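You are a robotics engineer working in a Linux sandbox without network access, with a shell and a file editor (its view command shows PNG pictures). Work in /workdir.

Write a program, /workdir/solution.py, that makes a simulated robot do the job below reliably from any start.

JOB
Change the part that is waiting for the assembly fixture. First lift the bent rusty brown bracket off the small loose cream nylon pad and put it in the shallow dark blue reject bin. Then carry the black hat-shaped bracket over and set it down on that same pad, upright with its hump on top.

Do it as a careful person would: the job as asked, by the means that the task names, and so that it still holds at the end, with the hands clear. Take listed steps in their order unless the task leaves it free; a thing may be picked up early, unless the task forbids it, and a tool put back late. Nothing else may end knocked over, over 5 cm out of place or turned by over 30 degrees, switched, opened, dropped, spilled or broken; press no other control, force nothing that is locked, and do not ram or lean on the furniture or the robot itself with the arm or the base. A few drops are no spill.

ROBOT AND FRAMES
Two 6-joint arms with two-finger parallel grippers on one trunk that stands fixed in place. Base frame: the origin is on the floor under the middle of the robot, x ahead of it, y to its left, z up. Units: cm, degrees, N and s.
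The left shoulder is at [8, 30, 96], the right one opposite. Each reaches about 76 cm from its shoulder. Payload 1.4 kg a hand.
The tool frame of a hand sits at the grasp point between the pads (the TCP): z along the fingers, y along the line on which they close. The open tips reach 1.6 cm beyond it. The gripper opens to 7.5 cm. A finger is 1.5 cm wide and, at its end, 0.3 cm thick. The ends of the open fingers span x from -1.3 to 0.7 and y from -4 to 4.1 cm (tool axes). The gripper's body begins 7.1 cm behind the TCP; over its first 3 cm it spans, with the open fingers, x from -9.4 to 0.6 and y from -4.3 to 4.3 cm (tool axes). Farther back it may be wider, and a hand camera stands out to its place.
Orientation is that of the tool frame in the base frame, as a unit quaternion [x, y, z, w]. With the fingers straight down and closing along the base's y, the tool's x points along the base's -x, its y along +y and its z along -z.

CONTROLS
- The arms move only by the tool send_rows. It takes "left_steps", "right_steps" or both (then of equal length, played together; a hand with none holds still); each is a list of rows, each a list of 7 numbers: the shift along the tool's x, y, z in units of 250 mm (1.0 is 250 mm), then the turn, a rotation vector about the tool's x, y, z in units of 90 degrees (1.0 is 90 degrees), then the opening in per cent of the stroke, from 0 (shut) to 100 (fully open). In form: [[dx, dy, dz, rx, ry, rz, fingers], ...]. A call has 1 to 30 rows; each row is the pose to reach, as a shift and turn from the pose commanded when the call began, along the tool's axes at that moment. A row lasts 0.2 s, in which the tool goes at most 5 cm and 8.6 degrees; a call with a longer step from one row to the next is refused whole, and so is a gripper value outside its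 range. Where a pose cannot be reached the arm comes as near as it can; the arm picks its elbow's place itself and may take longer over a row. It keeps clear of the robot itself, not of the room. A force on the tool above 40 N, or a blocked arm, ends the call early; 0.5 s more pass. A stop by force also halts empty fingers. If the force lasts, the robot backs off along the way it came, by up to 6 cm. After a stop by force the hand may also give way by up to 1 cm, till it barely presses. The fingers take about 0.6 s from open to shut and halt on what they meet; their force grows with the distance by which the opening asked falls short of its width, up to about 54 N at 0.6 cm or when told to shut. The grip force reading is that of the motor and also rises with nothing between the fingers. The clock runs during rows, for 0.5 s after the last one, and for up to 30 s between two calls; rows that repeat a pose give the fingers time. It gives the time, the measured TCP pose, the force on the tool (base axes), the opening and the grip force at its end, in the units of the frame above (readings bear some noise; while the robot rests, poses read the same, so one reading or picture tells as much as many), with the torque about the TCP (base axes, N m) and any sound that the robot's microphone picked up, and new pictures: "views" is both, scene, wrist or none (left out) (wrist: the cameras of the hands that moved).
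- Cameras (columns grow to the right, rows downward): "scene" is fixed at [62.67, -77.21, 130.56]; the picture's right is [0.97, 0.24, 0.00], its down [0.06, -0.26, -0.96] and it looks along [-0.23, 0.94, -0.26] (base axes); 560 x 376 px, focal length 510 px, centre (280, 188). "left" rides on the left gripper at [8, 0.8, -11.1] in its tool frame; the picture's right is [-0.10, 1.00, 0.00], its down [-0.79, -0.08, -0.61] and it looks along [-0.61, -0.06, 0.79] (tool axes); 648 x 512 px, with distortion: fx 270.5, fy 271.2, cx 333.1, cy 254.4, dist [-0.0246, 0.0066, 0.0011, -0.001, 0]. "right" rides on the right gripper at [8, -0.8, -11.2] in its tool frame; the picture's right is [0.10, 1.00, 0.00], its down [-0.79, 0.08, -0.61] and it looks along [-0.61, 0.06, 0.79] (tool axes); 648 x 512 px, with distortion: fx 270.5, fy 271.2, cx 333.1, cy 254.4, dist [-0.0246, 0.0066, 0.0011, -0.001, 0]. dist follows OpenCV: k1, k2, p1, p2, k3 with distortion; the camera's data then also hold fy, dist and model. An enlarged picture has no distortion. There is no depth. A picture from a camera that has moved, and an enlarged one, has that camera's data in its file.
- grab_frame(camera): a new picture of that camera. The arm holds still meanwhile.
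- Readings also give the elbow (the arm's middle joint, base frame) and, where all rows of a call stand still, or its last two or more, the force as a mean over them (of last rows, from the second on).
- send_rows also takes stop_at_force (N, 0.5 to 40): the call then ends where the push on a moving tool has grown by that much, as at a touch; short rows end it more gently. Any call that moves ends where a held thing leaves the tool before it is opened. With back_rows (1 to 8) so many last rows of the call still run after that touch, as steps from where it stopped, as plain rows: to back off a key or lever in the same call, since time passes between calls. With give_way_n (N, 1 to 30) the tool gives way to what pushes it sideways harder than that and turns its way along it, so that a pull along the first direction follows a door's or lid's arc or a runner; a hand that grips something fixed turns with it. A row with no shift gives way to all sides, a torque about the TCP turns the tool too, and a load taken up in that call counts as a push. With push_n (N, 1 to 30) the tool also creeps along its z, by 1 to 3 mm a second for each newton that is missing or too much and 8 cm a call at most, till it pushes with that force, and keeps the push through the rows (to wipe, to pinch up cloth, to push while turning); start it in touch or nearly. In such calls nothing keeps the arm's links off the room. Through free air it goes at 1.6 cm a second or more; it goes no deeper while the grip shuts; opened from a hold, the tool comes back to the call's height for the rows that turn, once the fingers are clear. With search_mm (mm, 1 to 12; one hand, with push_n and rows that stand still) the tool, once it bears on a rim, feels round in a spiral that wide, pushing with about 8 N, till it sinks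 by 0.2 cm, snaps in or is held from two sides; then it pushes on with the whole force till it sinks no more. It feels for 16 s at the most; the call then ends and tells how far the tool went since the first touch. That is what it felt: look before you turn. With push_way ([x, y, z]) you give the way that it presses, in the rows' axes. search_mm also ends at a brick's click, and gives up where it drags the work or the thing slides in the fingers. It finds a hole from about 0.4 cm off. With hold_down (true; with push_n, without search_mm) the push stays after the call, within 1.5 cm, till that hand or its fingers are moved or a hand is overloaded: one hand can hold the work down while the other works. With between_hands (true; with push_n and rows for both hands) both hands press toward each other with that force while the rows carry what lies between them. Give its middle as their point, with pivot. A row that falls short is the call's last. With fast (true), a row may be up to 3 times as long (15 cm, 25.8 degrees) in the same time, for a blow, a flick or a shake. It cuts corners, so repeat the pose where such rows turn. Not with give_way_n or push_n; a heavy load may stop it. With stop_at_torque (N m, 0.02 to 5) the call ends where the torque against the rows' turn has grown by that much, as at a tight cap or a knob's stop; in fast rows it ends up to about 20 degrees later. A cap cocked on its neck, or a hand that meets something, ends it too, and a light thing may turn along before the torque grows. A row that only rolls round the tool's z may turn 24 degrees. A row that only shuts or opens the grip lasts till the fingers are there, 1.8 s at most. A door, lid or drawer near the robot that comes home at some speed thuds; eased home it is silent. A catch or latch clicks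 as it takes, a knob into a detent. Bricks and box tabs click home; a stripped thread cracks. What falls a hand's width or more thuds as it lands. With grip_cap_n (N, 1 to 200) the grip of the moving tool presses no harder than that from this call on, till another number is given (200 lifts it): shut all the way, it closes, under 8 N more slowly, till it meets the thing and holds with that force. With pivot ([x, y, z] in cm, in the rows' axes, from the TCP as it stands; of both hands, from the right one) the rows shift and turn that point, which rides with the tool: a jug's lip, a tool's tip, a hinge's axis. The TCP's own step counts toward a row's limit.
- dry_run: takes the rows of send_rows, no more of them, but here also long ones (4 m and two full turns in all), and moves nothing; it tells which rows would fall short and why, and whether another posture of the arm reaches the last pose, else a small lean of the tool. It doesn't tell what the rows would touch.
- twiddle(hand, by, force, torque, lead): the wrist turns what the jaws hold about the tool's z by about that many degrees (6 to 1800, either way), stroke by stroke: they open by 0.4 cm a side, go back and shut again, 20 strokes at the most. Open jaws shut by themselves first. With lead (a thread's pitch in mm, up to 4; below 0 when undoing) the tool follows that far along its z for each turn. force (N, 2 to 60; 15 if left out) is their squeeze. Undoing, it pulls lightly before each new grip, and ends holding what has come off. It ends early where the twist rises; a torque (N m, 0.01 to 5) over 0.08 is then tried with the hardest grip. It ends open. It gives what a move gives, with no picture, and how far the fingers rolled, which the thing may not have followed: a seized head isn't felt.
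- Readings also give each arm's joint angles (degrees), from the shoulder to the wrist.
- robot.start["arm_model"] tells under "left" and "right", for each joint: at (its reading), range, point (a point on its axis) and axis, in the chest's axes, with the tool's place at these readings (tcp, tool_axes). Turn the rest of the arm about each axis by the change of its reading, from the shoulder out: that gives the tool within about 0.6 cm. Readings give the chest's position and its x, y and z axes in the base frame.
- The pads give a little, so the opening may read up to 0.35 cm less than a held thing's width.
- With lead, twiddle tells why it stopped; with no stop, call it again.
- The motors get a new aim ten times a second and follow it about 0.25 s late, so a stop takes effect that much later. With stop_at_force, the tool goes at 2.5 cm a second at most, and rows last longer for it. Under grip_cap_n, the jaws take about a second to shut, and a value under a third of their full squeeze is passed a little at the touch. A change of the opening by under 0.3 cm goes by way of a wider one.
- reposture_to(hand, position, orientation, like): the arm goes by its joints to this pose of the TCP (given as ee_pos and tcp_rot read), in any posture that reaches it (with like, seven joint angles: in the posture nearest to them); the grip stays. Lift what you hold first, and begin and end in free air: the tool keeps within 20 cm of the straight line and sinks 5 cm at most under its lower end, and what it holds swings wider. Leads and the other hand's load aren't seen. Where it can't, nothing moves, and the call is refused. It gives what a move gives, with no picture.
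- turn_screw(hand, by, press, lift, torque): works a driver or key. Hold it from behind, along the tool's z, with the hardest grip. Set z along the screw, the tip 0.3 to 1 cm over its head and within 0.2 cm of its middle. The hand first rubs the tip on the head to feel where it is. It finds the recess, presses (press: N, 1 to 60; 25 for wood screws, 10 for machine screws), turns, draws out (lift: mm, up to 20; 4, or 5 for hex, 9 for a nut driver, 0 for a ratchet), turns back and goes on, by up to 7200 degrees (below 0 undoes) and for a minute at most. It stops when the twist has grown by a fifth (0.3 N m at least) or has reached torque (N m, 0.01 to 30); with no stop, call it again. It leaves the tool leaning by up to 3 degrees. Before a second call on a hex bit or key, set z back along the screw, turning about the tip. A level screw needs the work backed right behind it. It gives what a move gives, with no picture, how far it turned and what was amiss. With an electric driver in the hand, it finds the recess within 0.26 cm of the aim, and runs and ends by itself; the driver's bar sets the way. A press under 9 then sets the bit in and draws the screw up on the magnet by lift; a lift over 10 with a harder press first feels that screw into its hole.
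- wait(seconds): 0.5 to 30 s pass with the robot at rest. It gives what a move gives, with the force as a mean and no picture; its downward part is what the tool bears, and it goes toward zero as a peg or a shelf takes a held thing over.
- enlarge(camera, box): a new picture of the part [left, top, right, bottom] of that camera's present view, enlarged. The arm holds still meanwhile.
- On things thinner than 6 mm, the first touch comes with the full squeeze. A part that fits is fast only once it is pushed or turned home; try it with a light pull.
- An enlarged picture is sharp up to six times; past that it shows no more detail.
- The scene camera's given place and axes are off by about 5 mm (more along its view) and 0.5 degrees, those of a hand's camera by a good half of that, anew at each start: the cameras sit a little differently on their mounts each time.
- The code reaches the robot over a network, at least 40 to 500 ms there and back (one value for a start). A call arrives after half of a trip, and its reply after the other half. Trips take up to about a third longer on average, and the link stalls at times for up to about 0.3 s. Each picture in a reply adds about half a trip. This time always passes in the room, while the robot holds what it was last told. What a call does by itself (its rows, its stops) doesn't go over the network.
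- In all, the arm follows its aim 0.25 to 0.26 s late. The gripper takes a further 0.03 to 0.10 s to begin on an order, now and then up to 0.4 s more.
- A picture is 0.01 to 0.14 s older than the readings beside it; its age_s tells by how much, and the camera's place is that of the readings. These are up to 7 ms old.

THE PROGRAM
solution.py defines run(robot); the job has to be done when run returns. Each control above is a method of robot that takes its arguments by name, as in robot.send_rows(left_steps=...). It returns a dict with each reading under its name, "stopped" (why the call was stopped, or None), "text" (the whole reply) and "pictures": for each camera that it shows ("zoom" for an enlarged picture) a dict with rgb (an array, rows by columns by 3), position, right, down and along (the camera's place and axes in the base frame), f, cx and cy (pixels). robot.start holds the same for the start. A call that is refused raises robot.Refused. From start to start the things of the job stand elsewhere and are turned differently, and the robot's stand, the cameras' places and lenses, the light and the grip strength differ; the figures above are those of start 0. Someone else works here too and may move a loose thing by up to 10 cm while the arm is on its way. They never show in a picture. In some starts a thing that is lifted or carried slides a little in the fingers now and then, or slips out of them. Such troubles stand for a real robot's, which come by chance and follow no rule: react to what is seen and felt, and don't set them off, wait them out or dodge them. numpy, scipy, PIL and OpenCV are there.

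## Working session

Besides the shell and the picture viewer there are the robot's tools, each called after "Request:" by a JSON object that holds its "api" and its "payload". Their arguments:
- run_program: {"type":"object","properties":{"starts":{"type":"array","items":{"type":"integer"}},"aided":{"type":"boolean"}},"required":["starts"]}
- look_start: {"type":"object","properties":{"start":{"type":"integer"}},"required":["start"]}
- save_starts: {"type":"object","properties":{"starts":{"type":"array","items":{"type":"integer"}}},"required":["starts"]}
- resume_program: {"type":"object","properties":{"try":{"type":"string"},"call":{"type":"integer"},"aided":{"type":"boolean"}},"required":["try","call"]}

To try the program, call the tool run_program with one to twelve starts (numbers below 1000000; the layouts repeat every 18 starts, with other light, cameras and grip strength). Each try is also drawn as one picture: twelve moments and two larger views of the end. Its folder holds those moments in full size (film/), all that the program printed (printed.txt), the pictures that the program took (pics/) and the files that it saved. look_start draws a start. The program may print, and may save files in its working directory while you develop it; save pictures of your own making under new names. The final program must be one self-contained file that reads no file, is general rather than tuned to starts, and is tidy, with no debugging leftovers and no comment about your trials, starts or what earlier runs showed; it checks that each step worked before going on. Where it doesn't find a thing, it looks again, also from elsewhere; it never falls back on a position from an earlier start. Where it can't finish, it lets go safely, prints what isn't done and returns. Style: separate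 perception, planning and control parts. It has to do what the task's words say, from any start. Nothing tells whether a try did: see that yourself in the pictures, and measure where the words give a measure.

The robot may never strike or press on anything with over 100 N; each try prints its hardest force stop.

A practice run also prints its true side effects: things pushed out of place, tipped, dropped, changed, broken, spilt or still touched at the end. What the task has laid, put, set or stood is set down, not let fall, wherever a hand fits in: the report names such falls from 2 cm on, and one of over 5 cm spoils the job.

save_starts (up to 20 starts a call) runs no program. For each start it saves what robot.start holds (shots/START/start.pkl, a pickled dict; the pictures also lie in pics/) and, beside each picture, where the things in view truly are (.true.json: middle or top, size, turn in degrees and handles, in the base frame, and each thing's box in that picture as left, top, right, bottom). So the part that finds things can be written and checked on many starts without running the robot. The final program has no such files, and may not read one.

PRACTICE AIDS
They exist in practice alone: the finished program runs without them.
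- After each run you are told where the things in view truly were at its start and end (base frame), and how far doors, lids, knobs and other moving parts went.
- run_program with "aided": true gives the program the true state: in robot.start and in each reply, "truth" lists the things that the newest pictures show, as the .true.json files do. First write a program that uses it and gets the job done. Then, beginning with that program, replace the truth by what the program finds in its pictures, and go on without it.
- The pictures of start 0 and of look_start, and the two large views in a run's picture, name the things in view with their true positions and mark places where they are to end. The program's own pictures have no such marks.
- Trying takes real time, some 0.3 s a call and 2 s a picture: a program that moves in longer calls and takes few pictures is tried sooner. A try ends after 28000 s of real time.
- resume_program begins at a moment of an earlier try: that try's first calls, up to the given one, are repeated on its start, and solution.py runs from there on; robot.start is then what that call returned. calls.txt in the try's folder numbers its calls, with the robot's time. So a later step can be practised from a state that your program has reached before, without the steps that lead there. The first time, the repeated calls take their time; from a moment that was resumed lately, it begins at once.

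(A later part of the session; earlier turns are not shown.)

```bash
cd /workdir && cat dev/p7_job.py
```

```text
# ======================================================================================
# The job
# ======================================================================================

class Job:
    ATTEMPTS = 10

    def __init__(self, robot):
        self.bench = Bench()
        self.scene = Camera(robot, "scene")
        self.hands = [Hand(robot, side, self.bench) for side in SIDES]
        self.arms = [hand.arm for hand in self.hands]
        self.hand = self.hands[0]
        self.bin_in_scene = None

    def use(self, hand):
        """Give the work to one hand; the other keeps out of its way."""
        if hand is not self.hand:
            self.hand.go_home()
        self.hand = hand
        return hand

    def note(self, kind, found, camera):
        """Enter where a thing was seen. A hand camera tells a slope less well than the scene camera."""
        propped = kind in (RUSTY, HAT) and level_distance(self.bench.poses.get(PAD, found.pose), found.pose) < 7
        doubt = 5 if camera is self.scene else 7 if propped else 14
        self.bench.poses[kind] = self.bench.grounded(kind, found.pose, doubt)
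        if kind is BIN:
            self.bin_in_scene = self.bench.poses[BIN]

    def look_from_above(self, point):
        """Bring a hand camera to where it sees a point of the table; False if none can get there."""
        hands = [self.hand] if self.hand.tool.held else self.hands
        frames, costs = zip(*(viewpoint(hand.arm, self.bench, np.array([*point, TABLE_Z + 1.5])) for hand in hands))
        best = np.argmin(costs)
        if np.isfinite(costs[best]):
            self.use(hands[best]).travel(frames[best])
        return np.isfinite(costs[best])

    def locate(self, kind):
        """Find a thing, from one lookout after another; None stands for the scene camera.

        A doubtful sighting tells where to look next. A thing that was lost has to show in a hand camera,
        where a clear sighting will do if it is at a place where the thing was proven to be.
        """
        bench, lost, hints = self.bench, kind in self.bench.poses, []
        proven = [bench.poses[kind]] if lost else []
        lookouts = [bench.poses[kind][:2, 3], None, bench.poses[BIN][:2, 3]] if lost else [None]
        lookouts += [((bench.back or 56) - 10, y) for y in (-15, -38, 8, 30, -27, -3, 50)]
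        while lookouts:
            point = lookouts.pop(0)
            if point is None and not self.hand.tool.held:
                self.hand.go_home()
            if point is not None and not self.look_from_above(point):
                continue
            camera = self.scene if point is None else self.hand.camera
            found = search(camera, bench, kind)
            if found.support > kind.proof:
                proven.append(found.pose)
            if found.support > min(kind.proof, CLEAR) and near(found, proven) and not (lost and point is None):
                return self.note(kind, found, camera)
            if found.support > kind.proof - 0.25 and not near(found, hints):
                hints.append(found.pose)
                lookouts.insert(0 if point is None else 1, found.pose[:2, 3])
        raise GiveUp(f"no camera finds the {kind.name}")

    def survey(self):
        for hand in self.hands:
            hand.stand_by()
        self.locate(BIN)
        self.locate(RUSTY)
        self.bench.poses[PAD] = pad_under(self.bench.poses[RUSTY])
        self.bench.back = self.bench.poses[PAD][0, 3] + 3
        self.locate(HAT)

    def bin_has_moved(self):
        """Check with the scene camera whether the bin has left its place, and if so note the new one."""
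        known = self.bin_in_scene
        view = self.scene.zoom(known[:3, 3], 1.8 * BIN.shape.radius)
        found = track(view, BIN, known, 1.5, sway=1)
        if not shown(found, CLEAR):
            elsewhere = identify(view, BIN, known[:3, 3], BIN.rests)
            found = elsewhere if shown(elsewhere, found.support + 0.05) else found
        moved = shown(found, 0.45) and level_distance(found.pose, known) > 2
        if moved:
            self.note(BIN, found, self.scene)
        return moved

    def glance(self, kind, reach):
        """Look with the hand camera where a thing should be."""
        camera, known = self.hand.camera, self.bench.poses[kind]
        view = camera.grab() if kind is BIN else camera.zoom((known[:3, 3] + self.hand.tool.frame[:3, 3]) / 2, 10)
        return track(view, kind, known, reach, camera.blockers() + self.bench.blockers(kind))

    def sight(self, kind, reach):
        """Bring the hand and a thing near it into agreement; False if its camera doesn't show the thing."""
        found = self.glance(kind, reach)
        clear = shown(found, CERTAIN if kind is PAD else CLEAR)
        frame = self.hand.tool.align(found.pose, self.bench.poses[kind]) if clear else None
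        if frame is not None:
            self.bench.poses[kind] = frame
        return frame is not None

    def pick(self, part, target):
        """Take a part up, looking at it anew at each stage of the way down."""
        hand, bench = self.hand, self.bench

        def look(reach):
            if not self.sight(part, reach) and view_room(bench, hand.tool.frame, bench.poses[part][:3, 3]) > 0.5:
                raise Setback(f"the {part.name} is not where it was")

        def choose():
            best = choose_grasp(hand.arm, bench, part, target)
            if best is None:
                raise Setback(f"the {hand.tool.side} hand has no grasp on the {part.name}")
            hand.opening = max(best.opening, OPENING)
            return best

        def above(height):
            return hand.arm.within_reach(backed_off(bench.poses[part] @ grasp.frame, height))

        def approach():
            if bench.in_bin(bench.poses[part]):
                hand.travel(raised(above(HOVER), BIN_HEIGHT - 2))
                self.sight(BIN, 3.5)
                hand.settle(above(HOVER), 0.5, 0.8)
            else:
                hand.travel(above(HOVER))
            look(4.0)

        grasp = choose()
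        approach()
        grasp = choose()
        if not hand.is_at(above(HOVER), 2.5, 20):
            approach()
        hand.settle(above(HOVER - 1), 1.0, 2.0)
        hand.opening = grasp.opening
        hand.settle(above(2.9), 0.5, 0.8)
        look(2.0)
        hand.settle(above(2.4), 0.3, 1.2)
        for _ in range(3):
            hand.settle(above(0), 0.2, 0.15)
            look(1.5)
            along, across, up = grasp_error(hand.tool.frame, above(0))
            if along < 0.7 and across < 0.4 and up < 0.3:
                hand.seize(part, grasp)
                hand.lift(CARRY)
                hand.check_hold()
                return
            if max(along, across, up) > 1.2:
                break
        hand.arm.snags.append(above(0))
        raise Setback(f"the fingers did not get round the {part.name}")

    def aim(self, target):
        goal = choose_goal(self.hand.arm, self.bench, target)
        if not np.isfinite(goal.costs):
            raise Setback(f"the {self.hand.tool.held.name} cannot be set down as it is held")
        return goal

    def tool_at(self, goal, height):
        return raised(placed(self.bench, goal) @ self.hand.tool.grip, height)

    def carry(self, target):
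        """Bring the held part over its target, as low as it can go, and give the goal there."""
        hand, base, height = self.hand, target.base, CARRY
        if base is BIN:
            goal, height = self.aim(target), BIN_HEIGHT + 2.5
            if not self.bench.in_bin(hand.tool.load):
                hand.move(drawn_out(hand.arm, self.bench))
            elif way_room(hand.arm, self.bench, [hand.tool.frame, self.tool_at(goal, 2)]) > 0.8:
                return goal
        for _ in range(4):
            hand.travel(self.tool_at(self.aim(target), height))
            if base is None:
                hand.check_hold()
            elif not self.sight(base, 3.5):
                if base is PAD and height > HOVER:
                    raise Setback("the pad is not where it was")
                if base is PAD or self.bin_has_moved():
                    height = max(height, HOVER + 0.5)
                    continue
            goal = self.aim(target)
            if hand.is_at(self.tool_at(goal, height), 3.5, 25):
                hand.settle(self.tool_at(goal, height), 0.8, 1.3)
                return goal
        raise Setback(f"the {hand.tool.held.name} did not come over its place")

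    def place(self, target):
        """Set the held part down at a target, let go and check that it lies there."""
        hand, bench, part = self.hand, self.bench, self.hand.tool.held
        goal = self.carry(target)
        if goal.base is BIN and not bench.in_bin(hand.tool.load):
            hand.settle(self.tool_at(goal, 7), 0.6, 1.2)
            if self.bin_has_moved():
                raise Setback("the bin has moved")
        hand.settle(self.tool_at(goal, 2), 0.4, 0.9)
        if goal.base is PAD:
            found = self.glance(PAD, 0.6)
            if found.seen > 0.15 and found.support < 0.3:
                raise Setback("the pad is not under the hat bracket")
        elif view_room(bench, hand.tool.frame, hand.tool.load[:3, 3]) > 1.5:
            hand.check_hold()
        if goal.base is not BIN:
            hand.settle(self.tool_at(goal, 1.5), 0.25, 1.5)
        if not hand.touch_down(self.tool_at(goal, 0)[2, 3], 0.9 if goal.base is PAD else 2.5):
            raise Setback(f"the {part.name} did not come to rest where it should")
        hand.let_go()
        hand.lift(BIN_HEIGHT + 2 if goal.base is BIN else HOVER)
        found = self.glance(part, 2.5)
        if not shown(found, CLEAR) and self.look_from_above(bench.poses[part][:2, 3]):
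            found = self.glance(part, 3.5)
        if not shown(found, CLEAR):
            raise Setback(f"the {part.name} does not show where it was set down")
        self.note(part, found, self.hand.camera)

    def shed(self, part):
        """After a slip, empty the hand: a part that is still caught askew in it is let down where there is room."""
        hand, bench = self.hand, self.bench
        if hand.shut() > SHEET / 2:
            over_bin = bench.bin_outline([hand.tool.frame[:3, 3]])[0] < 0
            goal = self.aim(bin_target() if over_bin and part is RUSTY else table_target(bench, part))
            hand.travel(self.tool_at(goal, HOVER))
            hand.touch_down(self.tool_at(goal, 0)[2, 3], 1.0)
        hand.let_go()

    def recover(self, part):
        """After a setback: get the hand clear and see anew where things are."""
        hand = self.hand
        if hand.slipped:
            self.shed(part)
        hand.lift(max(TABLE_Z + 14 - hand.tool.frame[2, 3], 0))
        self.bin_has_moved()
        if hand.tool.held is HAT:
            self.locate(PAD)
        elif hand.tool.held:
            hand.check_hold()
        else:
            hand.open(OPENING)
            self.locate(part)

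    def arrived(self, part):
        if self.hand.tool.held:
            return False
        frame = self.bench.poses[part]
        if part is RUSTY:
            return self.bench.in_bin(frame)
        centred = level_distance(frame, self.bench.poses[PAD]) < 1.3
        return centred and tilt(frame) < 1 and lowest(HAT, frame) > TABLE_Z + 1

    def advance(self, part, target):
        """Bring a part to its target, or to a stopover if that takes another hand or grasp; False if there's no way."""
        first = target
        if not self.hand.tool.held:
            plan = plan_pick(self.arms, self.bench, part, target)
            if plan is None:
                return False
            index, first = plan
            self.use(self.hands[index])
            self.pick(part, first)
        if not np.isfinite(choose_goal(self.hand.arm, self.bench, first).costs):
            first = stopover(self.arms, self.bench, part, target, part.rests)
        self.place(first)
        return True

    def bring(self, part, target):
        """Go on until a part has been set down at its target. One that has fallen is taken up again."""
        unsure = False
        for _ in range(self.ATTEMPTS):
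            try:
                if unsure:
                    self.recover(part)
                if self.arrived(part) and not self.bench.fallen[part]:
                    return
                advanced = self.advance(part, target)
                if unsure and not advanced:
                    break
                unsure = not advanced
            except Setback as setback:
                print(f"Looking again: {setback}.")
                unsure = True
        if not self.arrived(part):
            raise GiveUp(f"the hands cannot get the {part.name} to its place")
        if self.bench.fallen[part]:
            print(f"The {part.name} fell into its place and could not be taken up to be set down.")

    def withdraw(self):
        """Put down what a hand still holds, and get the hands clear."""
        try:
            if self.hand.slipped:
                self.shed(self.hand.tool.held)
            if self.hand.tool.held:
                self.place(table_target(self.bench, self.hand.tool.held))
            self.hand.go_home()
        except Setback as setback:
            print(f"The hands may not be clear: {setback}.")


def run(robot):
    job = Job(robot)
    to_do = ["the rusty bracket is not in the reject bin", "the hat bracket is not on the pad"]
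    try:
        job.survey()
        job.bring(RUSTY, bin_target())
        to_do.pop(0)
        job.bring(HAT, pad_target())
        print("Done: the rusty bracket is in the reject bin and the hat bracket stands on the pad.")
    except (GiveUp, Setback, robot.Refused) as reason:
        print(f"Not done: {' and '.join(to_do)} ({reason}).")
    job.withdraw()
```

```bash
cd /workdir && cat dev/p6_control.py dev/p4_state.py
```

```text
# ======================================================================================
# Control
# ======================================================================================

TRAVEL_PACE, LIFTING_PACE, CAREFUL_PACE = (2.8, 6.0), (1.0, 3.0), (0.6, 3.0)
GUARD_FORCE = 24
FEELING_STEP, LIGHT_PRESS, FIRM_PRESS, JOINT_PLAY = 0.55, 0.4, 1.5, 1.2


class Setback(Exception):
    """A step went wrong; the job may go on after another look."""


class GiveUp(Exception):
    """The job cannot be finished."""


def paced(frames, pace):
    """A path cut into rows that start and end softly; pace is the most cm and degrees in a row."""
    steps = [offset(a, b) for a, b in zip(frames, frames[1:])]
    effort = np.cumsum([0] + [np.max(np.linalg.norm(step.reshape(2, 3), axis=1) / pace) + 1e-6 for step in steps])
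    eased = (1 - np.cos(np.linspace(0, np.pi, int(np.pi / 2 * effort[-1]) + 3)[1:])) / 2
    marks = np.minimum(np.interp(eased * effort[-1], effort, range(len(frames))), len(steps) - 1e-6)
    return [displaced(frames[int(mark)], steps[int(mark)] * (mark % 1)) for mark in marks]


class Hand:
    """One arm with its gripper and camera."""

    def __init__(self, robot, side, bench):
        self.robot, self.bench = robot, bench
        self.tool = Tool(robot.start, side)
        self.camera = HandCamera(robot, self.tool)
        self.arm = Arm(robot.start, self.tool)
        self.opening, self.least_gap = STROKE, None

    @property
    def slipped(self):
        """Whether the fingers have shut further than the thing that they took up would let them."""
        return self.tool.held and not self.least_gap

    def send(self, readings, **options):
        """Play tool poses, as the robot reads them, as rows; gives the reason if it stopped early."""
        tool = self.tool
        steps = inverse(tool.reading) @ np.array(readings)
        turns = Rotation.from_matrix(steps[:, :3, :3]).as_rotvec(degrees=True)
        rows = np.column_stack([steps[:, :3, 3] / 25, turns / 90, np.full(len(steps), 100 * self.opening / STROKE)])
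        try:
            reply = self.robot.send_rows(**{f"{tool.side}_steps": rows.tolist()}, **options)
        except self.robot.Refused as refusal:
            raise Setback(f"a move was refused ({refusal})") from None
        tool.read(reply)
        if self.least_gap and tool.gap < self.least_gap:
            self.least_gap = None
            raise Setback(f"the {tool.held.name} has slipped")
        return reply["stopped"]

    def glide(self, end, pace, **options):
        """Go straight toward a pose; gives the reason if the robot stopped early."""
        rows = self.tool.as_read(paced([self.tool.frame, *leg(self.arm, self.tool.frame, end)], pace))
        for first in range(0, len(rows), 30):
            stopped = self.send(rows[first:first + 30], **options)
            if stopped:
                return stopped
        return None

    def is_at(self, end, distance, angle):
        return np.less(separation(self.tool.frame, self.arm.within_reach(end)), (distance, angle)).all()

    def move(self, end, pace=TRAVEL_PACE):
        """Go straight to a pose through free air."""
        if self.is_at(end, 1.2, 4):
            return
        stopped = self.glide(end, pace)
        if not stopped and not self.is_at(end, 2.5, 6):
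            stopped = self.glide(end, pace)
        if stopped or not self.is_at(end, 3, 15):
            self.arm.snags.append(end)
            raise Setback(f"the {self.tool.side} hand did not get through ({stopped or 'it fell short'})")

    def travel(self, end):
        """Go to a pose over and round whatever is in the way."""
        stations = route(self.arm, self.bench, end)
        if stations is None:
            raise Setback(f"the {self.tool.side} hand has no clear way")
        for station in stations:
            self.move(station)

    def settle(self, end, tolerance, leeway=0.0):
        """Go slowly and straight to a pose, and make up for what the soft joints leave over.

        A small turn, and a difference in height within the leeway, are left as they are.
        """
        end, stops = self.arm.within_reach(end), 0
        way, short = unit(offset(self.tool.frame, end)[:3]), np.inf
        for share in (1.0, 0.8, 0.7, 0.7):
            miss = offset(self.tool.frame, end)
            miss[2] *= abs(miss[2]) > leeway
            miss[3:] *= np.linalg.norm(miss[3:]) > 2.5
            if np.linalg.norm(miss) < tolerance:
                return
            stops += bool(self.glide(displaced(self.tool.frame, share * miss), CAREFUL_PACE, stop_at_force=GUARD_FORCE))
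            before, short = short, offset(self.tool.frame, end)[:3] @ way
            if stops > 1 or (min(before, short) > 1.2 and before - short < 0.2):
                self.arm.snags.append(end)
                raise Setback(f"the {self.tool.side} hand has met something")

    def nudge(self, height):
        """Raise the arm's aim by a little; gives how far the hand has followed."""
        start = self.tool.reading
        self.send([raised(start, height * share) for share in (0.5, 1, 1)])
        return self.tool.reading[2, 3] - start[2, 3]

    def touch_down(self, height, leeway):
        """Lower the hand till it stays behind its aim, then ease off; False if that is not near the given height.

        The higher up it stalls, the more firmly it presses, since the joints may merely stick.
        """
        above, pressed, play = self.tool.frame[2, 3] - height, 0.0, JOINT_PLAY
        while above > -leeway and pressed < play + np.clip(above + 0.2, LIGHT_PRESS, FIRM_PRESS):
            sunk = -self.nudge(-FEELING_STEP)
            above, pressed = above - sunk, pressed + FEELING_STEP - sunk
            if sunk > 0.4 * FEELING_STEP:
                pressed = play = 0.0
        risen = self.nudge(pressed)
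        if risen > 0.4:
            self.nudge(-risen)
        return -leeway < above < max(leeway - 0.7, 1.2)

    def lift(self, height):
        self.move(raised(self.tool.frame, height), LIFTING_PACE)

    def shut(self):
        """Shut the fingers as far as they go; gives their gap."""
        self.opening = 0.0
        self.send([self.tool.reading] * 5)
        return self.tool.gap

    def seize(self, kind, grasp):
        """Shut the fingers on a thing, which centres it between them, and check by their gap that they have it."""
        tool, planned = self.tool, inverse(grasp.frame)
        self.bench.handled.add(kind)
        if abs(self.shut() - grasp.gap) > 0.6:
            self.open(grasp.opening)
            raise Setback(f"the fingers did not close on the {kind.name}")
        miss = offset(planned, inverse(tool.frame) @ self.bench.poses.pop(kind))
        tool.held, tool.grip = kind, inverse(displaced(planned, miss * (1, 0, 1, 0, 1, 0)))
        self.least_gap = grasp.gap - 1.2

    def check_hold(self):
        """Take a close picture of the held thing, from which the camera measures how it sits."""
        self.camera.zoom(self.tool.frame[:3, 3], 9)

    def let_go(self):
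        """Open the fingers, and note the thing that they had as lying under them."""
        kind = self.tool.held
        self.bench.poses[kind] = self.bench.grounded(kind, self.tool.load, 45)
        self.bench.fallen[kind] = self.slipped
        self.open(release_opening(self.tool))

    def open(self, opening):
        self.tool.held, self.least_gap, self.opening = None, None, opening
        for _ in range(3):
            self.send([self.tool.reading] * 3)
            if self.tool.gap > opening - 0.4:
                return
        raise Setback(f"the {self.tool.side} fingers did not open")

    def stand_by(self):
        """Draw back from the table's edge and rise above it."""
        home = home_pose(self.arm)
        back = shift(x=min(home[0, 3] - self.tool.frame[0, 3], 0)) @ self.tool.frame
        for station in (back, raised(back, home[2, 3] - back[2, 3]), home):
            self.move(station)

    def go_home(self):
        if separation(self.tool.frame, home_pose(self.arm))[0] > 3:
            self.travel(home_pose(self.arm))


class Tool:
    """Where a hand is: its readings, corrected by what its camera has shown of their error.

    The error is a drift in position and a twist that stays with the arm while the wrist rolls.
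    """

    def __init__(self, start, side):
        model = start["arm_model"][side]
        self.side, self.roll_sense = side, np.sign(np.dot(model["axis"][-1], model["tool_axes"][2]))
        self.twist, self.drift = np.eye(4), np.eye(4)
        self.held, self.grip, self.roll = None, None, 0.0
        self.read(start)

    def read(self, reply):
        rotation = Rotation.from_quat(reply[f"{self.side}_tcp_rot"]).as_matrix()
        self.reading = pose(rotation, reply[f"{self.side}_ee_pos"])
        self.gap = reply[f"{self.side}_finger_gap"]
        roll = self.roll_sense * reply[f"{self.side}_joint angles"][-1]
        self.twist = turn("z", self.roll - roll) @ self.twist @ turn("z", roll - self.roll)
        self.roll = roll

    @property
    def frame(self):
        return self.drift @ self.reading @ self.twist

    @property
    def load(self):
        """The pose of the held thing; the grip is the tool's pose in that thing's frame."""
        return self.frame @ inverse(self.grip)

    def as_read(self, frames):
        return inverse(self.drift) @ frames @ inverse(self.twist)

    def align(self, seen, known):
        """Correct the hand's pose by a thing seen from it; gives the thing's pose, or None if they don't agree.

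        A difference too large for an error of the readings means that the thing has slid. Then only its slope
        and its height tell about the hand.
        """
        relative = inverse(self.frame) @ seen
        upright = swung(self.frame, seen[:3, :3] @ known[2, :3], UP, self.frame[:3, 3])
        slid = raised(upright, known[2, 3] - (upright @ relative)[2, 3])
        for frame, most in ((known @ inverse(relative), (2.5, 10)), (slid, (3.2, 14))):
            if np.less(separation(self.reading, frame), most).all():
                self.twist = pose(self.reading[:3, :3].T @ frame[:3, :3], 0)
                self.drift = shift(*(frame - self.reading)[:3, 3])
                return frame @ relative
        return None


class Camera:
    """The scene camera, and what it shares with those on the hands."""

    def __init__(self, robot, name):
        self.robot, self.name = robot, name
        self.wide = View(robot.start["pictures"][name])
        self.place = self.wide.frame

    @property
    def frame(self):
        return self.place

    def blockers(self):
        return []

    def view(self, picture):
        return View(picture, self.frame)

    def grab(self):
        return self.view(self.robot.grab_frame(camera=self.name)["pictures"][self.name])

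    def zoom(self, point, radius):
        """An enlarged view of what lies within a radius of a point."""
        self.wide.frame = self.frame
        size = self.wide.size
        extent = size * np.clip(2 * radius * self.wide.scale(point) / size.mean(), 1 / 6, 0.95)
        corner = np.clip(self.wide.project(point) - extent / 2, 0, size - extent)
        reply = self.robot.enlarge(camera=self.name, box=[int(v) for v in (*corner, *(corner + extent))])
        return self.view(reply["pictures"]["zoom"])


class HandCamera(Camera):
    """A camera on a hand; it learns how it sits on its mount from where it sees the fingers."""

    SLIDES = ((0, 0), (0.25, 0.5), (0.5, 0), (0.9, 0.4), (0.6, 1.0), (1.1, 1.3))
    SWIVELS = (0, -9, 9, -18, 18)

    def __init__(self, robot, tool):
        super().__init__(robot, tool.side)
        self.tool = tool
        self.mount = inverse(tool.reading) @ self.place
        self.offsets = []

    @property
    def frame(self):
        error = np.median(self.offsets, axis=0) if self.offsets else np.zeros(3)
        return self.tool.frame @ shift(*-error) @ self.mount

    def blockers(self):
        tool = self.tool
        hand = [(finger_shape(tool.gap, 0.12), tool.frame), (PALM, tool.frame)]
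        return hand + [(tool.held.shape, tool.load)] if tool.held else hand

    def view(self, picture):
        self.tool.reading = camera_frame(picture) @ inverse(self.mount)
        fingers_free = not self.tool.held and self.tool.gap > 5.7 and self.tool.frame[2, 3] > TABLE_Z + 3.8
        if fingers_free and "dist" not in picture:
            found = finger_offset(View(picture, self.mount), self.tool.gap)
            if found is not None:
                self.offsets.append(found[:3, 3])
        if self.tool.held:
            self.regauge(View(picture, inverse(self.tool.frame) @ self.frame))
        return super().view(picture)

    def regauge(self, view):
        """Measure, by a view in the tool frame, how the held thing sits; a slide has to fit clearly better."""
        kind, before = self.tool.held, inverse(self.tool.grip)
        fingers = [(finger_shape(self.tool.gap, 0.12), np.eye(4))]

        def fit(start, sway, slack):
            return fit_edges(view, kind.shape, start, (1, 1, 1, sway, sway, sway), kind.cue, fingers, slack)

        found = fit(before, 5, 0.05)
        for swivel, (x, z) in product(self.SWIVELS, self.SLIDES):
            if found.detail > 0.72:
                break
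            slid = fit(displaced(before, np.array((x, 0, z, 0, swivel, 0))), 0.1, 0.25)
            if slid.detail > found.detail + 0.08:
                found = fit(slid.pose, 5, 0.05)
        if min(found.detail, found.seen) > PLAUSIBLE:
            self.tool.grip = inverse(found.pose)


def box_distance(local, half):
    """Distance of points from a box round the origin; negative inside it."""
    beyond = np.array([np.abs(local[..., axis]) - size for axis, size in enumerate(half)])
    return np.sqrt(np.square(np.maximum(beyond, 0)).sum(0)) + np.minimum(beyond.max(0), 0)


class Bench:
    """Where the things were last seen. The fixture begins at x = back, a little behind the pad."""

    DEPTH = 22.0
    FIXTURE_TOP = TABLE_Z + 17

    def __init__(self):
        self.poses = {}
        self.handled, self.fallen = set(), {RUSTY: False, HAT: False}
        self.back = None

    def local(self, kind, points):
        return apply(inverse(self.poses[kind]), points)

    def bin_outline(self, points):
        """Level distance of points from the bin's mouth; negative inside it."""
        return box_distance(self.local(BIN, points)[..., :2], np.array([BIN_WIDTH, BIN_LENGTH]) / 2 - 1.2) - 1.2

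    def in_bin(self, frame):
        return BIN in self.poses and self.bin_outline([frame[:3, 3]])[0] < 0 and frame[2, 3] < TABLE_Z + BIN_HEIGHT - 3

    def area(self, kind):
        """The points of the table where a thing could be."""
        xs = np.arange(26.0, 82) if self.back is None else np.arange(self.back - self.DEPTH - 2, self.back + 4)
        grid = np.array(box(xs, np.arange(-62.0, 72), [TABLE_Z]))
        return grid[self.bin_outline(grid) > 0] if kind in (HAT, PAD) else grid

    def rests(self, kind):
        """The ways a thing may lie: upright, until the robot has had it in hand."""
        return kind.rests if kind in self.handled else kind.rests[:1]

    def blockers(self, *but):
        return [(BIN_WALLS if kind is BIN else kind.shape, frame) for kind, frame in self.poses.items()
                if kind not in but]

    def grounded(self, kind, frame, within):
        """The pose levelled and set on the nearest surface that can bear the thing there."""
        frame = levelled(kind, frame, within)
        surfaces = [TABLE_Z]
        if kind in (RUSTY, HAT) and self.in_bin(frame):
            surfaces = [TABLE_Z + BIN_FLOOR]
        elif kind in (RUSTY, HAT) and PAD in self.poses and level_distance(frame, self.poses[PAD]) < 3:
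            surfaces.append(TABLE_Z + PAD_HEIGHT)
        return resting(kind, frame, min(surfaces, key=lambda height: abs(height - lowest(kind, frame))))

    def distance(self, kind, points):
        """Distance of points from a thing; from the bin, that from its walls and the space under its lip."""
        if kind is not BIN:
            low, high = kind.shape.corners.min(0), kind.shape.corners.max(0)
            return box_distance(self.local(kind, points) - (low + high) / 2, (high - low) / 2)
        outline, above = self.bin_outline(points), points[..., 2] - TABLE_Z - BIN_HEIGHT
        beside = np.maximum(outline - BIN_LIP, BIN_TAPER * np.minimum(above, 0) / BIN_HEIGHT - 0.4 - outline)
        return np.hypot(np.maximum(beside, 0), np.maximum(above, 0)) + np.minimum(np.maximum(beside, above), 0)

    def fixture_distance(self, points):
        """Distance of points from the fixture, which leaves some room round each small thing."""
        room = np.maximum(self.back - points[..., 0], points[..., 2] - self.FIXTURE_TOP)
        for kind, frame in self.poses.items():
            if kind is not BIN and not self.in_bin(frame):
                room = np.maximum(room, -box_distance(points[..., :2] - frame[:2, 3], np.array([8, 12])))
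        return room


def search(camera, bench, kind):
    """Look for a thing in all that a camera sees of the table; a sighting of only part of it counts for less."""
    view, best, rests = camera.grab(), Sighting(None), bench.rests(kind)
    blockers = camera.blockers() + bench.blockers(kind, PAD)
    for spot in ranked_spots(view, kind, bench.area(kind), rests, blockers)[:5]:
        found = identify(camera.zoom(spot, 1.8 * kind.shape.radius), kind, spot, rests, blockers)
        found = found._replace(support=found.support * min(0.4 + 0.75 * found.seen, 1))
        if found.support > best.support and abs(lowest(kind, found.pose) - TABLE_Z) < 3.5:
            best = found
        if best.support > CERTAIN:
            break
    return best


def pad_under(rusty):
    """Where the pad is while the rusty bracket sits astride it."""
    yaw = np.degrees(np.arctan2(rusty[1, 0], rusty[0, 0]))
    return resting(PAD, shift(*rusty[:3, 3]) @ turn("z", yaw) @ shift(x=0.2) @ turn("z", 90))
```

```bash
cd /workdir && cat dev/p1_geometry.py; cat dev/t3.py; cat dev/hooks.py; cat dev/build.sh
```

```text
"""Swap the part on the nylon pad: rusty bracket into the reject bin, hat bracket onto the pad.

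The file has five parts: geometry and models, perception, planning, control and the job.
Lengths are in cm and angles in degrees; a pose is a 4 x 4 matrix, in the base frame unless named otherwise.
"""
from collections import namedtuple
from copy import copy
from functools import lru_cache
from itertools import product

import cv2
import numpy as np
from scipy.spatial import ConvexHull
from scipy.spatial.transform import Rotation

# ======================================================================================
# Geometry and models
# ======================================================================================

TABLE_Z = 90.0
STROKE = 7.5
BRACKET_WIDTH, BRACKET_HEIGHT, SHEET = 4.36, 2.2, 0.25
PAD_LENGTH, PAD_WIDTH, PAD_HEIGHT = 6.0, 4.6, 1.4
BIN_LENGTH, BIN_WIDTH, BIN_HEIGHT = 33.0, 21.0, 10.0
BIN_FLOOR, BIN_LIP, BIN_TAPER = 0.3, 0.83, 1.25
CAMERA_PLACE = (8.0, 0.0, -11.1)
UP = np.array([0.0, 0.0, 1.0])
SIDES = ("left", "right")


def unit(v):
    return v / np.maximum(np.linalg.norm(v, axis=-1, keepdims=True), 1e-9)


def pose(rotation, position):
    result = np.eye(4)
    result[:3, :3], result[:3, 3] = rotation, position
    return result


def shift(x=0.0, y=0.0, z=0.0):
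    return pose(np.eye(3), (x, y, z))


def turn(axis, angle):
    return pose(Rotation.from_euler(axis, angle, degrees=True).as_matrix(), 0)


def raised(frame, height):
    return shift(z=height) @ frame


def inverse(frame):
    return np.linalg.inv(frame)


def apply(frame, points):
    """Points (n x 3) moved by one pose or by each of a stack of poses."""
    return np.asarray(points) @ np.swapaxes(frame[..., :3, :3], -1, -2) + frame[..., None, :3, 3]


def offset(start, end):
    """The shift and the rotation vector, in base axes, that lead from one pose to another."""
    spin = Rotation.from_matrix(end[:3, :3] @ start[:3, :3].T).as_rotvec(degrees=True)
    return np.concatenate([end[:3, 3] - start[:3, 3], spin])


def displaced(start, by):
    spin = Rotation.from_rotvec(by[3:], degrees=True).as_matrix()
    return pose(spin @ start[:3, :3], start[:3, 3] + by[:3])


def swung(frame, start, end, about):
    """The pose turned about a point by the least turn that takes one direction to another."""
    spin = Rotation.from_quat([*np.cross(unit(start), unit(end)), 1 + unit(start) @ unit(end)]).as_matrix()
    return pose(spin, about - spin @ about) @ frame


def separation(a, b):
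    """Distance and angle between two poses."""
    between = offset(a, b)
    return np.linalg.norm(between[:3]), np.linalg.norm(between[3:])


def level_distance(a, b):
    return np.linalg.norm(a[..., :2, 3] - b[..., :2, 3], axis=-1)


def tilt(frame):
    return np.degrees(np.arccos(np.clip(frame[..., 2, 2], -1, 1)))


class Shape:
    """A rigid body made of convex solids, with points along its edges.

    Blunt edges show only where they form the outline. `face` is the solid whose outline stands out
    in a picture, if that is not the body itself. A plain shape has its edges far apart.
    """

    def __init__(self, solids, edges=(), spacing=0.3, blunt=(), face=None, plain=False):
        self.solids = [np.asarray(solid, float) for solid in solids]
        self.corners = np.concatenate(self.solids)
        self.radius = np.linalg.norm(self.corners, axis=1).max()
        self.face, self.plain = face or self, plain
        hulls = [np.unique(ConvexHull(solid).equations.round(5), axis=0) for solid in self.solids]
        most = max(len(planes) for planes in hulls)
        self.planes = np.array([np.resize(planes, (most, 4)) for planes in hulls])
        points, tangents, sharp = [], [], []
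        for index, (a, b) in enumerate(np.asarray([*edges, *blunt], float)):
            count = max(1, round(np.linalg.norm(b - a) / spacing))
            points += [a + (b - a) * (k + 0.5) / count for k in range(count)]
            tangents += [unit(b - a)] * count
            sharp += [index < len(edges)] * count
        self.points, self.tangents, self.sharp = np.array(points), np.array(tangents), np.array(sharp)

    def plane_heights(self, points):
        flat = self.planes.reshape(-1, 4)
        return (points @ flat[:, :3].T + flat[:, 3]).reshape(points.shape[:-1] + self.planes.shape[:2])

    def distance(self, points):
        """A lower bound on the distance of each point from the body; negative inside it."""
        return self.plane_heights(points).max(-1).min(-1)

    def blocks(self, eye, points):
        """Whether the line from the eye to each point passes through the body."""
        first, last = self.plane_heights(eye) + 0.015, self.plane_heights(points) + 0.015
        drop = np.where(first == last, 1e-9, first - last)
        enter = np.where(drop > 0, first / drop, 0).max(-1)
        leave = np.where(drop < 0, first / drop, 1).min(-1)
        return (np.maximum(enter, 0) < np.minimum(leave, 1)).any(-1)


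def loop(corners):
    return list(zip(corners, np.roll(corners, 1, axis=0)))


def box(xs, ys, zs):
    return list(product(xs, ys, zs))


def rounded(half_x, half_y, z, radius=0.0):
    """The corners of a level rectangle, rounded off if a radius is given."""
    arc = np.radians([0, 30, 60, 90] if radius else [0])
    quarter = np.column_stack([half_x + radius * (np.cos(arc) - 1), half_y + radius * (np.sin(arc) - 1),
                               np.full(len(arc), z)])
    return np.concatenate([quarter, quarter[::-1] * (-1, 1, 1), quarter * (-1, -1, 1), quarter[::-1] * (1, -1, 1)])


def bracket_shape(raised, nuts):
    """Sheet folded to a hat: x along it, y across, z to the hump.

    The tip of the +x flange is bent up by `raised`; `nuts` are the x of its weld nuts.
    """
    low, high = (SHEET - BRACKET_HEIGHT) / 2, 0.955
    middle = np.array([(-4.5, low), (-2.52, low), (-2.06, high), (2.06, high), (2.52, low), (4.5, low + raised)])
    normals = unit(np.diff(middle, axis=0)) @ [[0, 1], [-1, 0]]
    before, after = normals[[0, 0, 1, 2, 3, 4]], normals[[0, 1, 2, 3, 4, 4]]
    mitre = (before + after) / (1 + (before * after).sum(1, keepdims=True)) * SHEET / 2
    profile = np.concatenate([middle + mitre, (middle - mitre)[::-1]])
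    ends = [np.insert(profile, 1, y, axis=1) for y in (BRACKET_WIDTH / 2, -BRACKET_WIDTH / 2)]
    solids = [[end[i] for end in ends for i in (k, k + 1, 10 - k, 11 - k)] for k in range(5)]
    edges = loop(ends[0]) + loop(ends[1]) + list(zip(*ends))
    for x in nuts:
        base = np.array([(x + 0.63 * np.cos(a), 0.63 * np.sin(a), low) for a in np.radians(range(0, 360, 60))])
        top = base + (0, 0, 0.52)
        solids.append([*base, *top])
        edges += loop(top)
    return Shape(solids, edges)


def pad_shape():
    """A block with its long side along x; its top is what stands out."""
    top = rounded(PAD_LENGTH / 2 - 0.03, PAD_WIDTH / 2 - 0.03, PAD_HEIGHT / 2 - 0.07)
    sole = rounded(PAD_LENGTH / 2 - 0.03, PAD_WIDTH / 2 - 0.03, -PAD_HEIGHT / 2)
    face = Shape([[*(top + (0, 0, 0.016)), *(top - (0, 0, 0.016))]])
    return Shape([[*top, *sole]], loop(top) + loop(sole) + list(zip(top, sole)), 0.2, face=face)


def bin_walls(outer, top):
    """The four walls of the tub, up to a height above its middle, where they stand out by `outer`."""
    foot = -BIN_HEIGHT / 2
    rings = [rounded(BIN_WIDTH / 2 + wider, BIN_LENGTH / 2 + wider, z)
             for wider, z in ((outer, top), (-0.3, top), (-BIN_TAPER - 0.1, foot), (-BIN_TAPER - 0.15, foot))]
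    return [[ring[corner] for ring in rings for corner in (k - 1, k)] for k in range(4)]


def bin_shape():
    """A tapered tub with a lip round its rim; its long side lies along y."""
    def ring(wider, z, radius):
        return rounded(BIN_WIDTH / 2 + wider, BIN_LENGTH / 2 + wider, z, radius)
    rim, under = ring(BIN_LIP, 4.66, 2.0), ring(BIN_LIP, 4.3, 2.0)
    neck, sole = ring(0.0, 4.3, 1.0), ring(-BIN_TAPER, -BIN_HEIGHT / 2, 1.0)
    mouth, floor = ring(-0.3, 4.65, 1.0), ring(-1.4, -4.6, 0.0)
    outside = loop(rim) + loop(under) + loop(sole) + list(zip(neck, sole))
    inside = loop(mouth) + loop(floor) + list(zip(floor, ring(-0.5, 4.0, 0.0)))
    return Shape(bin_walls(-0.25, 4.3), inside, 1.0, outside, Shape([[*rim, *under], [*neck, *sole]]), plain=True)


def mirrored(points, gap):
    """Points of one finger, with y counted outward from its pad, placed on both fingers."""
    return [(np.asarray(points, float) + (0, gap / 2, 0)) * (1, sign, 1) for sign in (1, -1)]


def finger_shape(gap, margin=0.0):
    """Both fingers in the tool frame, thickened by `margin`; the edges are their outline in the hand camera."""
    def section(near, far, thickness, z):
        return [(near + margin, -margin, z), (near + margin, thickness + margin, z),
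                (far - margin, 0.7 * thickness + margin, z), (far - margin, -margin, z)]
    tip, knee = section(0.6, -0.68, 0.2, 1.6 + margin), section(0.78, -2.8, 0.64, -1.34)
    root, base = section(0.79, -4.6, 2.03, -4.7), section(0.6, -6.0, 2.4, -7.1)
    edges = [(tip[0], tip[1]), (tip[0], tip[3]), (tip[1], knee[1]), (tip[3], knee[3]), (knee[1], root[1])]
    solids = [solid for part in (tip + knee, knee + root, root + base) for solid in mirrored(part, gap)]
    return Shape(solids, [], 0.12, np.concatenate(mirrored(edges, gap)))


@lru_cache
def hand_points(gap):
    """Points over the outside of a hand, in the tool frame: fingers, slide, barrel and camera."""
    def line(a, b, count):
        return list(np.linspace(a, b, count))
    finger = (line((0.6, 0.2, 1.6), (0.8, 0.65, -1.3), 3) + line((0.8, 1.1, -2.4), (0.8, 2.0, -4.7), 3)
              + line((-0.7, 0.2, 1.6), (-4.6, 1.2, -4.7), 5) + line((0.8, 2.45, -6.0), (-9.0, 2.45, -6.0), 7)
              + line((0.8, 2.45, -7.4), (-9.0, 2.45, -7.4), 7) + [(0.6, -0.3, 1.6), (-0.7, -0.3, 1.6)])
    slide = (line((0.6, -4.3, -8.0), (0.6, 4.3, -8.0), 5) + line((0.6, -4.3, -10.0), (0.6, 4.3, -10.0), 5)
             + box((-9.4, -4.4), (-4.3, 4.3), (-7.1, -10.0)))
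    barrel = [(2.9 * np.cos(a) - 4.4, 2.9 * np.sin(a), z) for a in np.radians(range(0, 360, 60)) for z in (-13, -17)]
    camera = box((7.2, 9.9), (-1.9, 1.9), (-10.6, -13.2)) + box((1.5, 3, 4.5, 6), (-0.9, 0.9), [-11.6])
    return np.concatenate([*mirrored(finger, gap), slide, barrel, camera])
from t6 import *
np.set_printoptions(suppress=True,linewidth=200)
BT,PT=bin_target(),pad_target(); print(len(BT.poses),len(GRASPS))
def hl(T):
    e=Rotation.from_matrix((T@DOWN)[:3,:3]).as_euler('ZXY',degrees=True); return f'{T[:3,3].round(0)} h{e[0]:.0f} r{e[1]:.0f} l{-e[2]:.0f}'
def setup(i):
    st=pickle.load(open(f'shots/{i}/start.pkl','rb')); T=json.load(open(f'shots/{i}/pics/000_scene.true.json'))['things']
    b=Bench()
    for k in (BIN,RUSTY,PAD,HAT): b.poses[k]=true_pose(T,k)
    b.back=b.poses[PAD][0,3]+3
    arms=[Arm(st,Tool(st,s)) for s in SIDES]
    for a in arms: a.tool.reading=home_pose(a)
    return b,arms
def simulate(b,arms,say=print):
    worst=9;n=0
    for part,tg in ((RUSTY,BT),(HAT,PT)):
        for k in range(4):
            t0=time.time(); p=plan_pick(arms,b,part,tg); n+=1
            if p is None: say('   NO PLAN',part.name); return 'noplan '+part.name
            a=arms[p[0]]; g,_,gp,op,_=choose_grasp(a,b,part,p[1]); T=b.poses[part]@g; t1=time.time()
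            r0=route(a,b,backed_off(T,HOVER)); a.tool.gap=gp
            s=f'   {part.name[:3]} {a.tool.side[0]} {op} {hl(T)} sp{a.spare(T):.1f} rm{hand_room(b,T,part,op):.1f}'; worst=min(worst,hand_room(b,T,part,op))
            a.tool.reading=a.within_reach(raised(T,HOVER)); a.tool.held=part; a.tool.grip=g
            goal=choose_goal(a,b,p[1]); P=placed(b,goal); T=P@g
            r=route(a,b,raised(T,HOVER)); worst=min(worst,hand_room(b,T,part,op))
            if r is None or r0 is None: say(s,hl(T),'NO ROUTE',r0 is None); return 'noroute'
            top=r[0]; ml=0
            say(s,f'-> {goal.base and goal.base.name[-3:]} {hl(T)} sp{a.spare(T):.1f} rm{hand_room(b,T,part,op):.1f}/{part_room(b,P,part):.1f} tilt{tilt(P):.0f} c{goal[2]:.1f} top{top[2,3]:.0f} l{ml:.0f} legs{len(r)} t{t1-t0:.1f}/{time.time()-t1:.1f}')
            b.poses[part]=b.grounded(part,P,30); a.tool.held=None; a.tool.reading=a.within_reach(raised(T,HOVER))
            if route(a,b,home_pose(a)) is None: say('   NO WAY HOME'); return 'nohome'
            a.tool.reading=home_pose(a)
            if goal.base: break
        else: return 'loop'
    return f'ok n{n} room{worst:.1f}'
if __name__=='__main__':
    for i in map(int,sys.argv[1:]) if sys.argv[1:] else range(18):
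        print(i); simulate(*setup(i))


# ---- development hooks ----
import pickle, time, traceback, os
np.set_printoptions(suppress=True, linewidth=200)
_tr=[None]; _tools={}; _n=[0]; _t=[0]; _p=[0]
def _log(*a):
    with open('log.txt','a') as f: print(f'[{_n[0]} {_t[0]:.0f}s]',*a,file=f)
def _hl(T):
    e=Rotation.from_matrix((T@DOWN)[:3,:3]).as_euler('ZXY',degrees=True); return f'{T[:3,3].round(1)} h{e[0]:.0f} r{e[1]:.0f} l{-e[2]:.0f}'
def _ob(T):
    return 'None' if T is None else f'{T[:3,3].round(1)} y{np.degrees(np.arctan2(T[1,0],T[0,0])):.0f} t{tilt(T):.0f}'
class _Rec:
    def __init__(s,robot): s._r=robot; s.start=robot.start; s.Refused=robot.Refused
    def __getattr__(s,name):
        def call(**kw):
            _n[0]+=1; r=getattr(s._r,name)(**kw); _t[0]=r.get('t',_t[0]); s.last=r; _tr[0]=r.get('truth')
            _p[0]+=len(r.get('pictures') or {})
            odd=[k for k in r if 'reach' in k or 'sound' in k or 'hear' in k]
            if odd: _log('   ODD',{k:r[k] for k in odd})
            return r
        return call
_send=Hand.send
def _s(self,frames,**o):
    _tools[self.tool.side]=self.tool; aim=self.tool.drift@frames[-1]@self.tool.twist
    try: return _send(self,frames,**o)
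    finally:
        r=self.robot.last; e=offset(frames[-1],self.tool.reading)
        _log('    mv',self.tool.side[0],len(frames),_hl(aim),'err',e[:3].round(1),f'{np.linalg.norm(e[3:]):.0f} gap',self.tool.gap,'F',np.round(r.get(self.tool.side+'_wrist_force',0)),r.get('stopped') or '')
Hand.send=_s
_depth=[0]
def _wrapfit(name):
    fn=globals()[name]
    def w(view,kind,guess,*a,**k):
        _depth[0]+=1
        try: f=fn(view,kind,guess,*a,**k)
        finally: _depth[0]-=1
        if not _depth[0]:
            d=offset(guess,f.pose) if name=='track' else None
            _log('  ',name,kind.name,_ob(f.pose),f's{f.support:.2f} v{f.seen:.2f}','' if d is None else f'd{d[:3].round(1)} {d[3:].round()}')
            with open('fits.pkl','ab') as fh:
                bl=[x for x in a if isinstance(x,list)]
                pickle.dump(dict(truth=_tr[0],tools={k:dict(reading=t.reading,frame=t.frame,grip=t.grip,held=t.held and t.held.name) for k,t in _tools.items()},n=_n[0],p=_p[0],name=name,kind=kind.name,frame=view.frame,guess=guess,pose=f.pose,support=f.support,seen=f.seen,args=[x for x in a if not isinstance(x,list)],blockers=[(s.solids,p) for s,p in (bl[0] if bl else [])]),fh)
        return f
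    globals()[name]=w
_wrapfit('track'); _wrapfit('identify')
_fo=finger_offset
def finger_offset(v,g):
    F=_fo(v,g); _log('   fingers',g,None if F is None else F[:3,3].round(2)); return F
_al=Tool.align
def _a(s,seen,known):
    r=_al(s,seen,known); _log('   align',s.side[0],'FAIL' if r is None else 'same' if np.allclose(r,known,atol=1e-3) else 'SLID','drift',s.drift[:3,3].round(1),'twist',offset(np.eye(4),s.twist)[3:].round()); return r
Tool.align=_a
_cg=choose_grasp
def choose_grasp(arm,b,part,t):
    g=_cg(arm,b,part,t)
    if g: T=b.poses[part]@g.frame; _log('GRASP',part.name,arm.tool.side,_hl(T),f'op{g.opening} c{g.cost:.1f} sp{arm.spare(T):.1f} rm{hand_room(b,T,part,g.opening):.1f}')
    return g
_go=choose_goal
def choose_goal(arm,b,t):
    g=_go(arm,b,t)
    if g.poses is not None: P=placed(b,g); T=P@arm.tool.grip; _log('GOAL',g.base and g.base.name,_hl(T),_ob(P),f'c{g.costs:.1f} sp{arm.spare(T):.1f} rm{hand_room(b,T,arm.tool.held,release_opening(arm.tool)):.1f}')
    return g
def _si(s,m): Exception.__init__(s,m); _log('SETBACK',m)
Setback.__init__=_si
_rg=HandCamera.regauge
def _r(self,view):
    t=self.tool; g=t.grip; _rg(self,view); d=offset(inverse(g),inverse(t.grip))
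    f=fit_edges(view,t.held.shape,inverse(t.grip),(1e-3,)*6,t.held.cue,[(finger_shape(t.gap,.12),np.eye(4))],.05)
    _log('SLIDE' if np.linalg.norm(d[:3])>.3 or np.linalg.norm(d[3:])>5 or g is t.grip else '   hold',d[:3].round(2),d[3:].round(),f's{f.support:.2f} gap',t.gap,'tip',apply(t.grip,[(0.6,0,1.6)])[0].round(2))
    with open('fits.pkl','ab') as fh: pickle.dump(dict(n=_n[0],p=_p[0],name='hold',kind=t.held.name,frame=view.frame,guess=inverse(g),pose=inverse(t.grip),support=f.support,seen=f.seen,args=[t.gap,t.frame],blockers=[(finger_shape(t.gap,.12).solids,np.eye(4))]),fh)
HandCamera.regauge=_r
_td=Hand.touch_down
def _tdn(s,h,l):
    r=_td(s,h,l); _log('TOUCH',r,f'above {s.tool.frame[2,3]-h:.2f} leeway {l}','load',_ob(s.tool.load)); return r
Hand.touch_down=_tdn
_run=run
def run(robot):
    try: _run(_Rec(robot)); _log('END')
    except Exception: _log(traceback.format_exc()); raise
cd /workdir; cat dev/p[1-9]_*.py > dev/core.py
if [ "$1" = final ]; then cp dev/core.py solution.py; else cat dev/core.py dev/hooks.py > solution.py; fi
python3 dev/names.py; python3 -c "import solution"; rm -rf __pycache__
```

```bash
cd /workdir && cat dev/holds2.py; python3 dev/holds2.py 10 | tail -70
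```

```text
import glob,re,sys,collections,numpy as np
st=collections.defaultdict(lambda:np.zeros(5))
for d in sorted(glob.glob('runs/*/log.txt')):
    if int(d.split('/')[1][:3])<int(sys.argv[1]): continue
    cur=None; H=[]; prev=7.5; slid=False
    for l in open(d):
        m=re.search(r' (\d+)s\] +mv . (\d+) \[(.*?)\].*gap ([\d.]+)',l)
        if m:
            g=float(m[4]); t=int(m[1]); p=np.array(m[3].split(),float)
            if cur is None and m[2]=='5' and prev-g>0.5 and g>3.5 and abs(g-6.4)>0.04 and abs(g-6.2)>.06 and abs(g-6)>.06:
                cur=dict(k='width' if g<4.4 else 'wall' if g<5.5 else 'span',t0=t,t=t,p=p,s=0,n=0,lost=False); H.append(cur)
            elif cur:
                cur['s']+=np.linalg.norm(p-cur['p']); cur['p']=p; cur['t']=t; cur['n']+=1
                if g<3.6: cur['lost']=True; cur=None
                elif g>prev+0.5: cur=None
            prev=g
        m=re.search(r'SLIDE \[(.*?)\] \[(.*?)\]',l)
        if m and cur and np.linalg.norm(np.array(m[1].split(),float))>.25 and np.linalg.norm(np.array(m[2].split(),float))<3: slid=True
    if slid or any(h['lost'] for h in H):
        print(d.split('/')[1][1:].replace('_start',':'),' '.join(f"{h['k'][:2]}{'!%d/%.0f'%(h['n'],h['s']) if h['lost'] else ''}" for h in H))
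        for h in H: st[h['k']]+=(1,h['lost'] and h['n']==1,h['lost'] and h['n']>1,h['t']-h['t0'],h['s'])
for k,v in st.items(): print(k,'holds, lost at lift, lost later, s, cm',v.round())
15:11 wa!2/13 wa wi wa
15:4 wa!1/5 wa!1/5 wa!1/5 sp wa wi wi
16:198 wa!1/5 wa wa
16:199 wa!2/19 wi!2/19
16:204 wa wi
16:206 sp!1/5 wa!3/36 wa!1/5 wa!2/13 wa!4/16 wa!1/5 wa!6/25 wa wi wi!1/5 wi
16:215 wa wa!1/5 wa wi!1/5 wi
17:199 wa wi!1/5 wa wi wa wi wa!1/5 wi!3/19 wa wa wa!3/16 wa!1/5 wa wa
17:206 wi wi wi!1/5 wi wi wi!1/5 wi
17:215 wa!1/5 wa!2/9
17:4 wa!2/8 wi wa wi wa!1/5 wi wa wi!2/8 wa wi wa!2/8 wi wi
18:199 wa wi!1/3 wi
18:206 sp!9/51 wa wi
18:225 wa wi wi
19:216 wa wa
19:217 wa!3/22 wi
19:222 wa!1/3 wa!1/4 wa!1/4 sp!1/3 wa!4/61 wi wi
19:223 sp wa wi!2/11 wi
19:227 wa!1/3 wa!2/12 wa!1/4 wa!1/3 wa!1/3 wa wi wi
19:232 wa wi
19:236 wa!8/54 wi
wall holds, lost at lift, lost later, s, cm [  59.   18.   14.  876. 1440.]
width holds, lost at lift, lost later, s, cm [  42.    6.    4.  906. 1302.]
span holds, lost at lift, lost later, s, cm [  5.   2.   1.  80. 131.]
```

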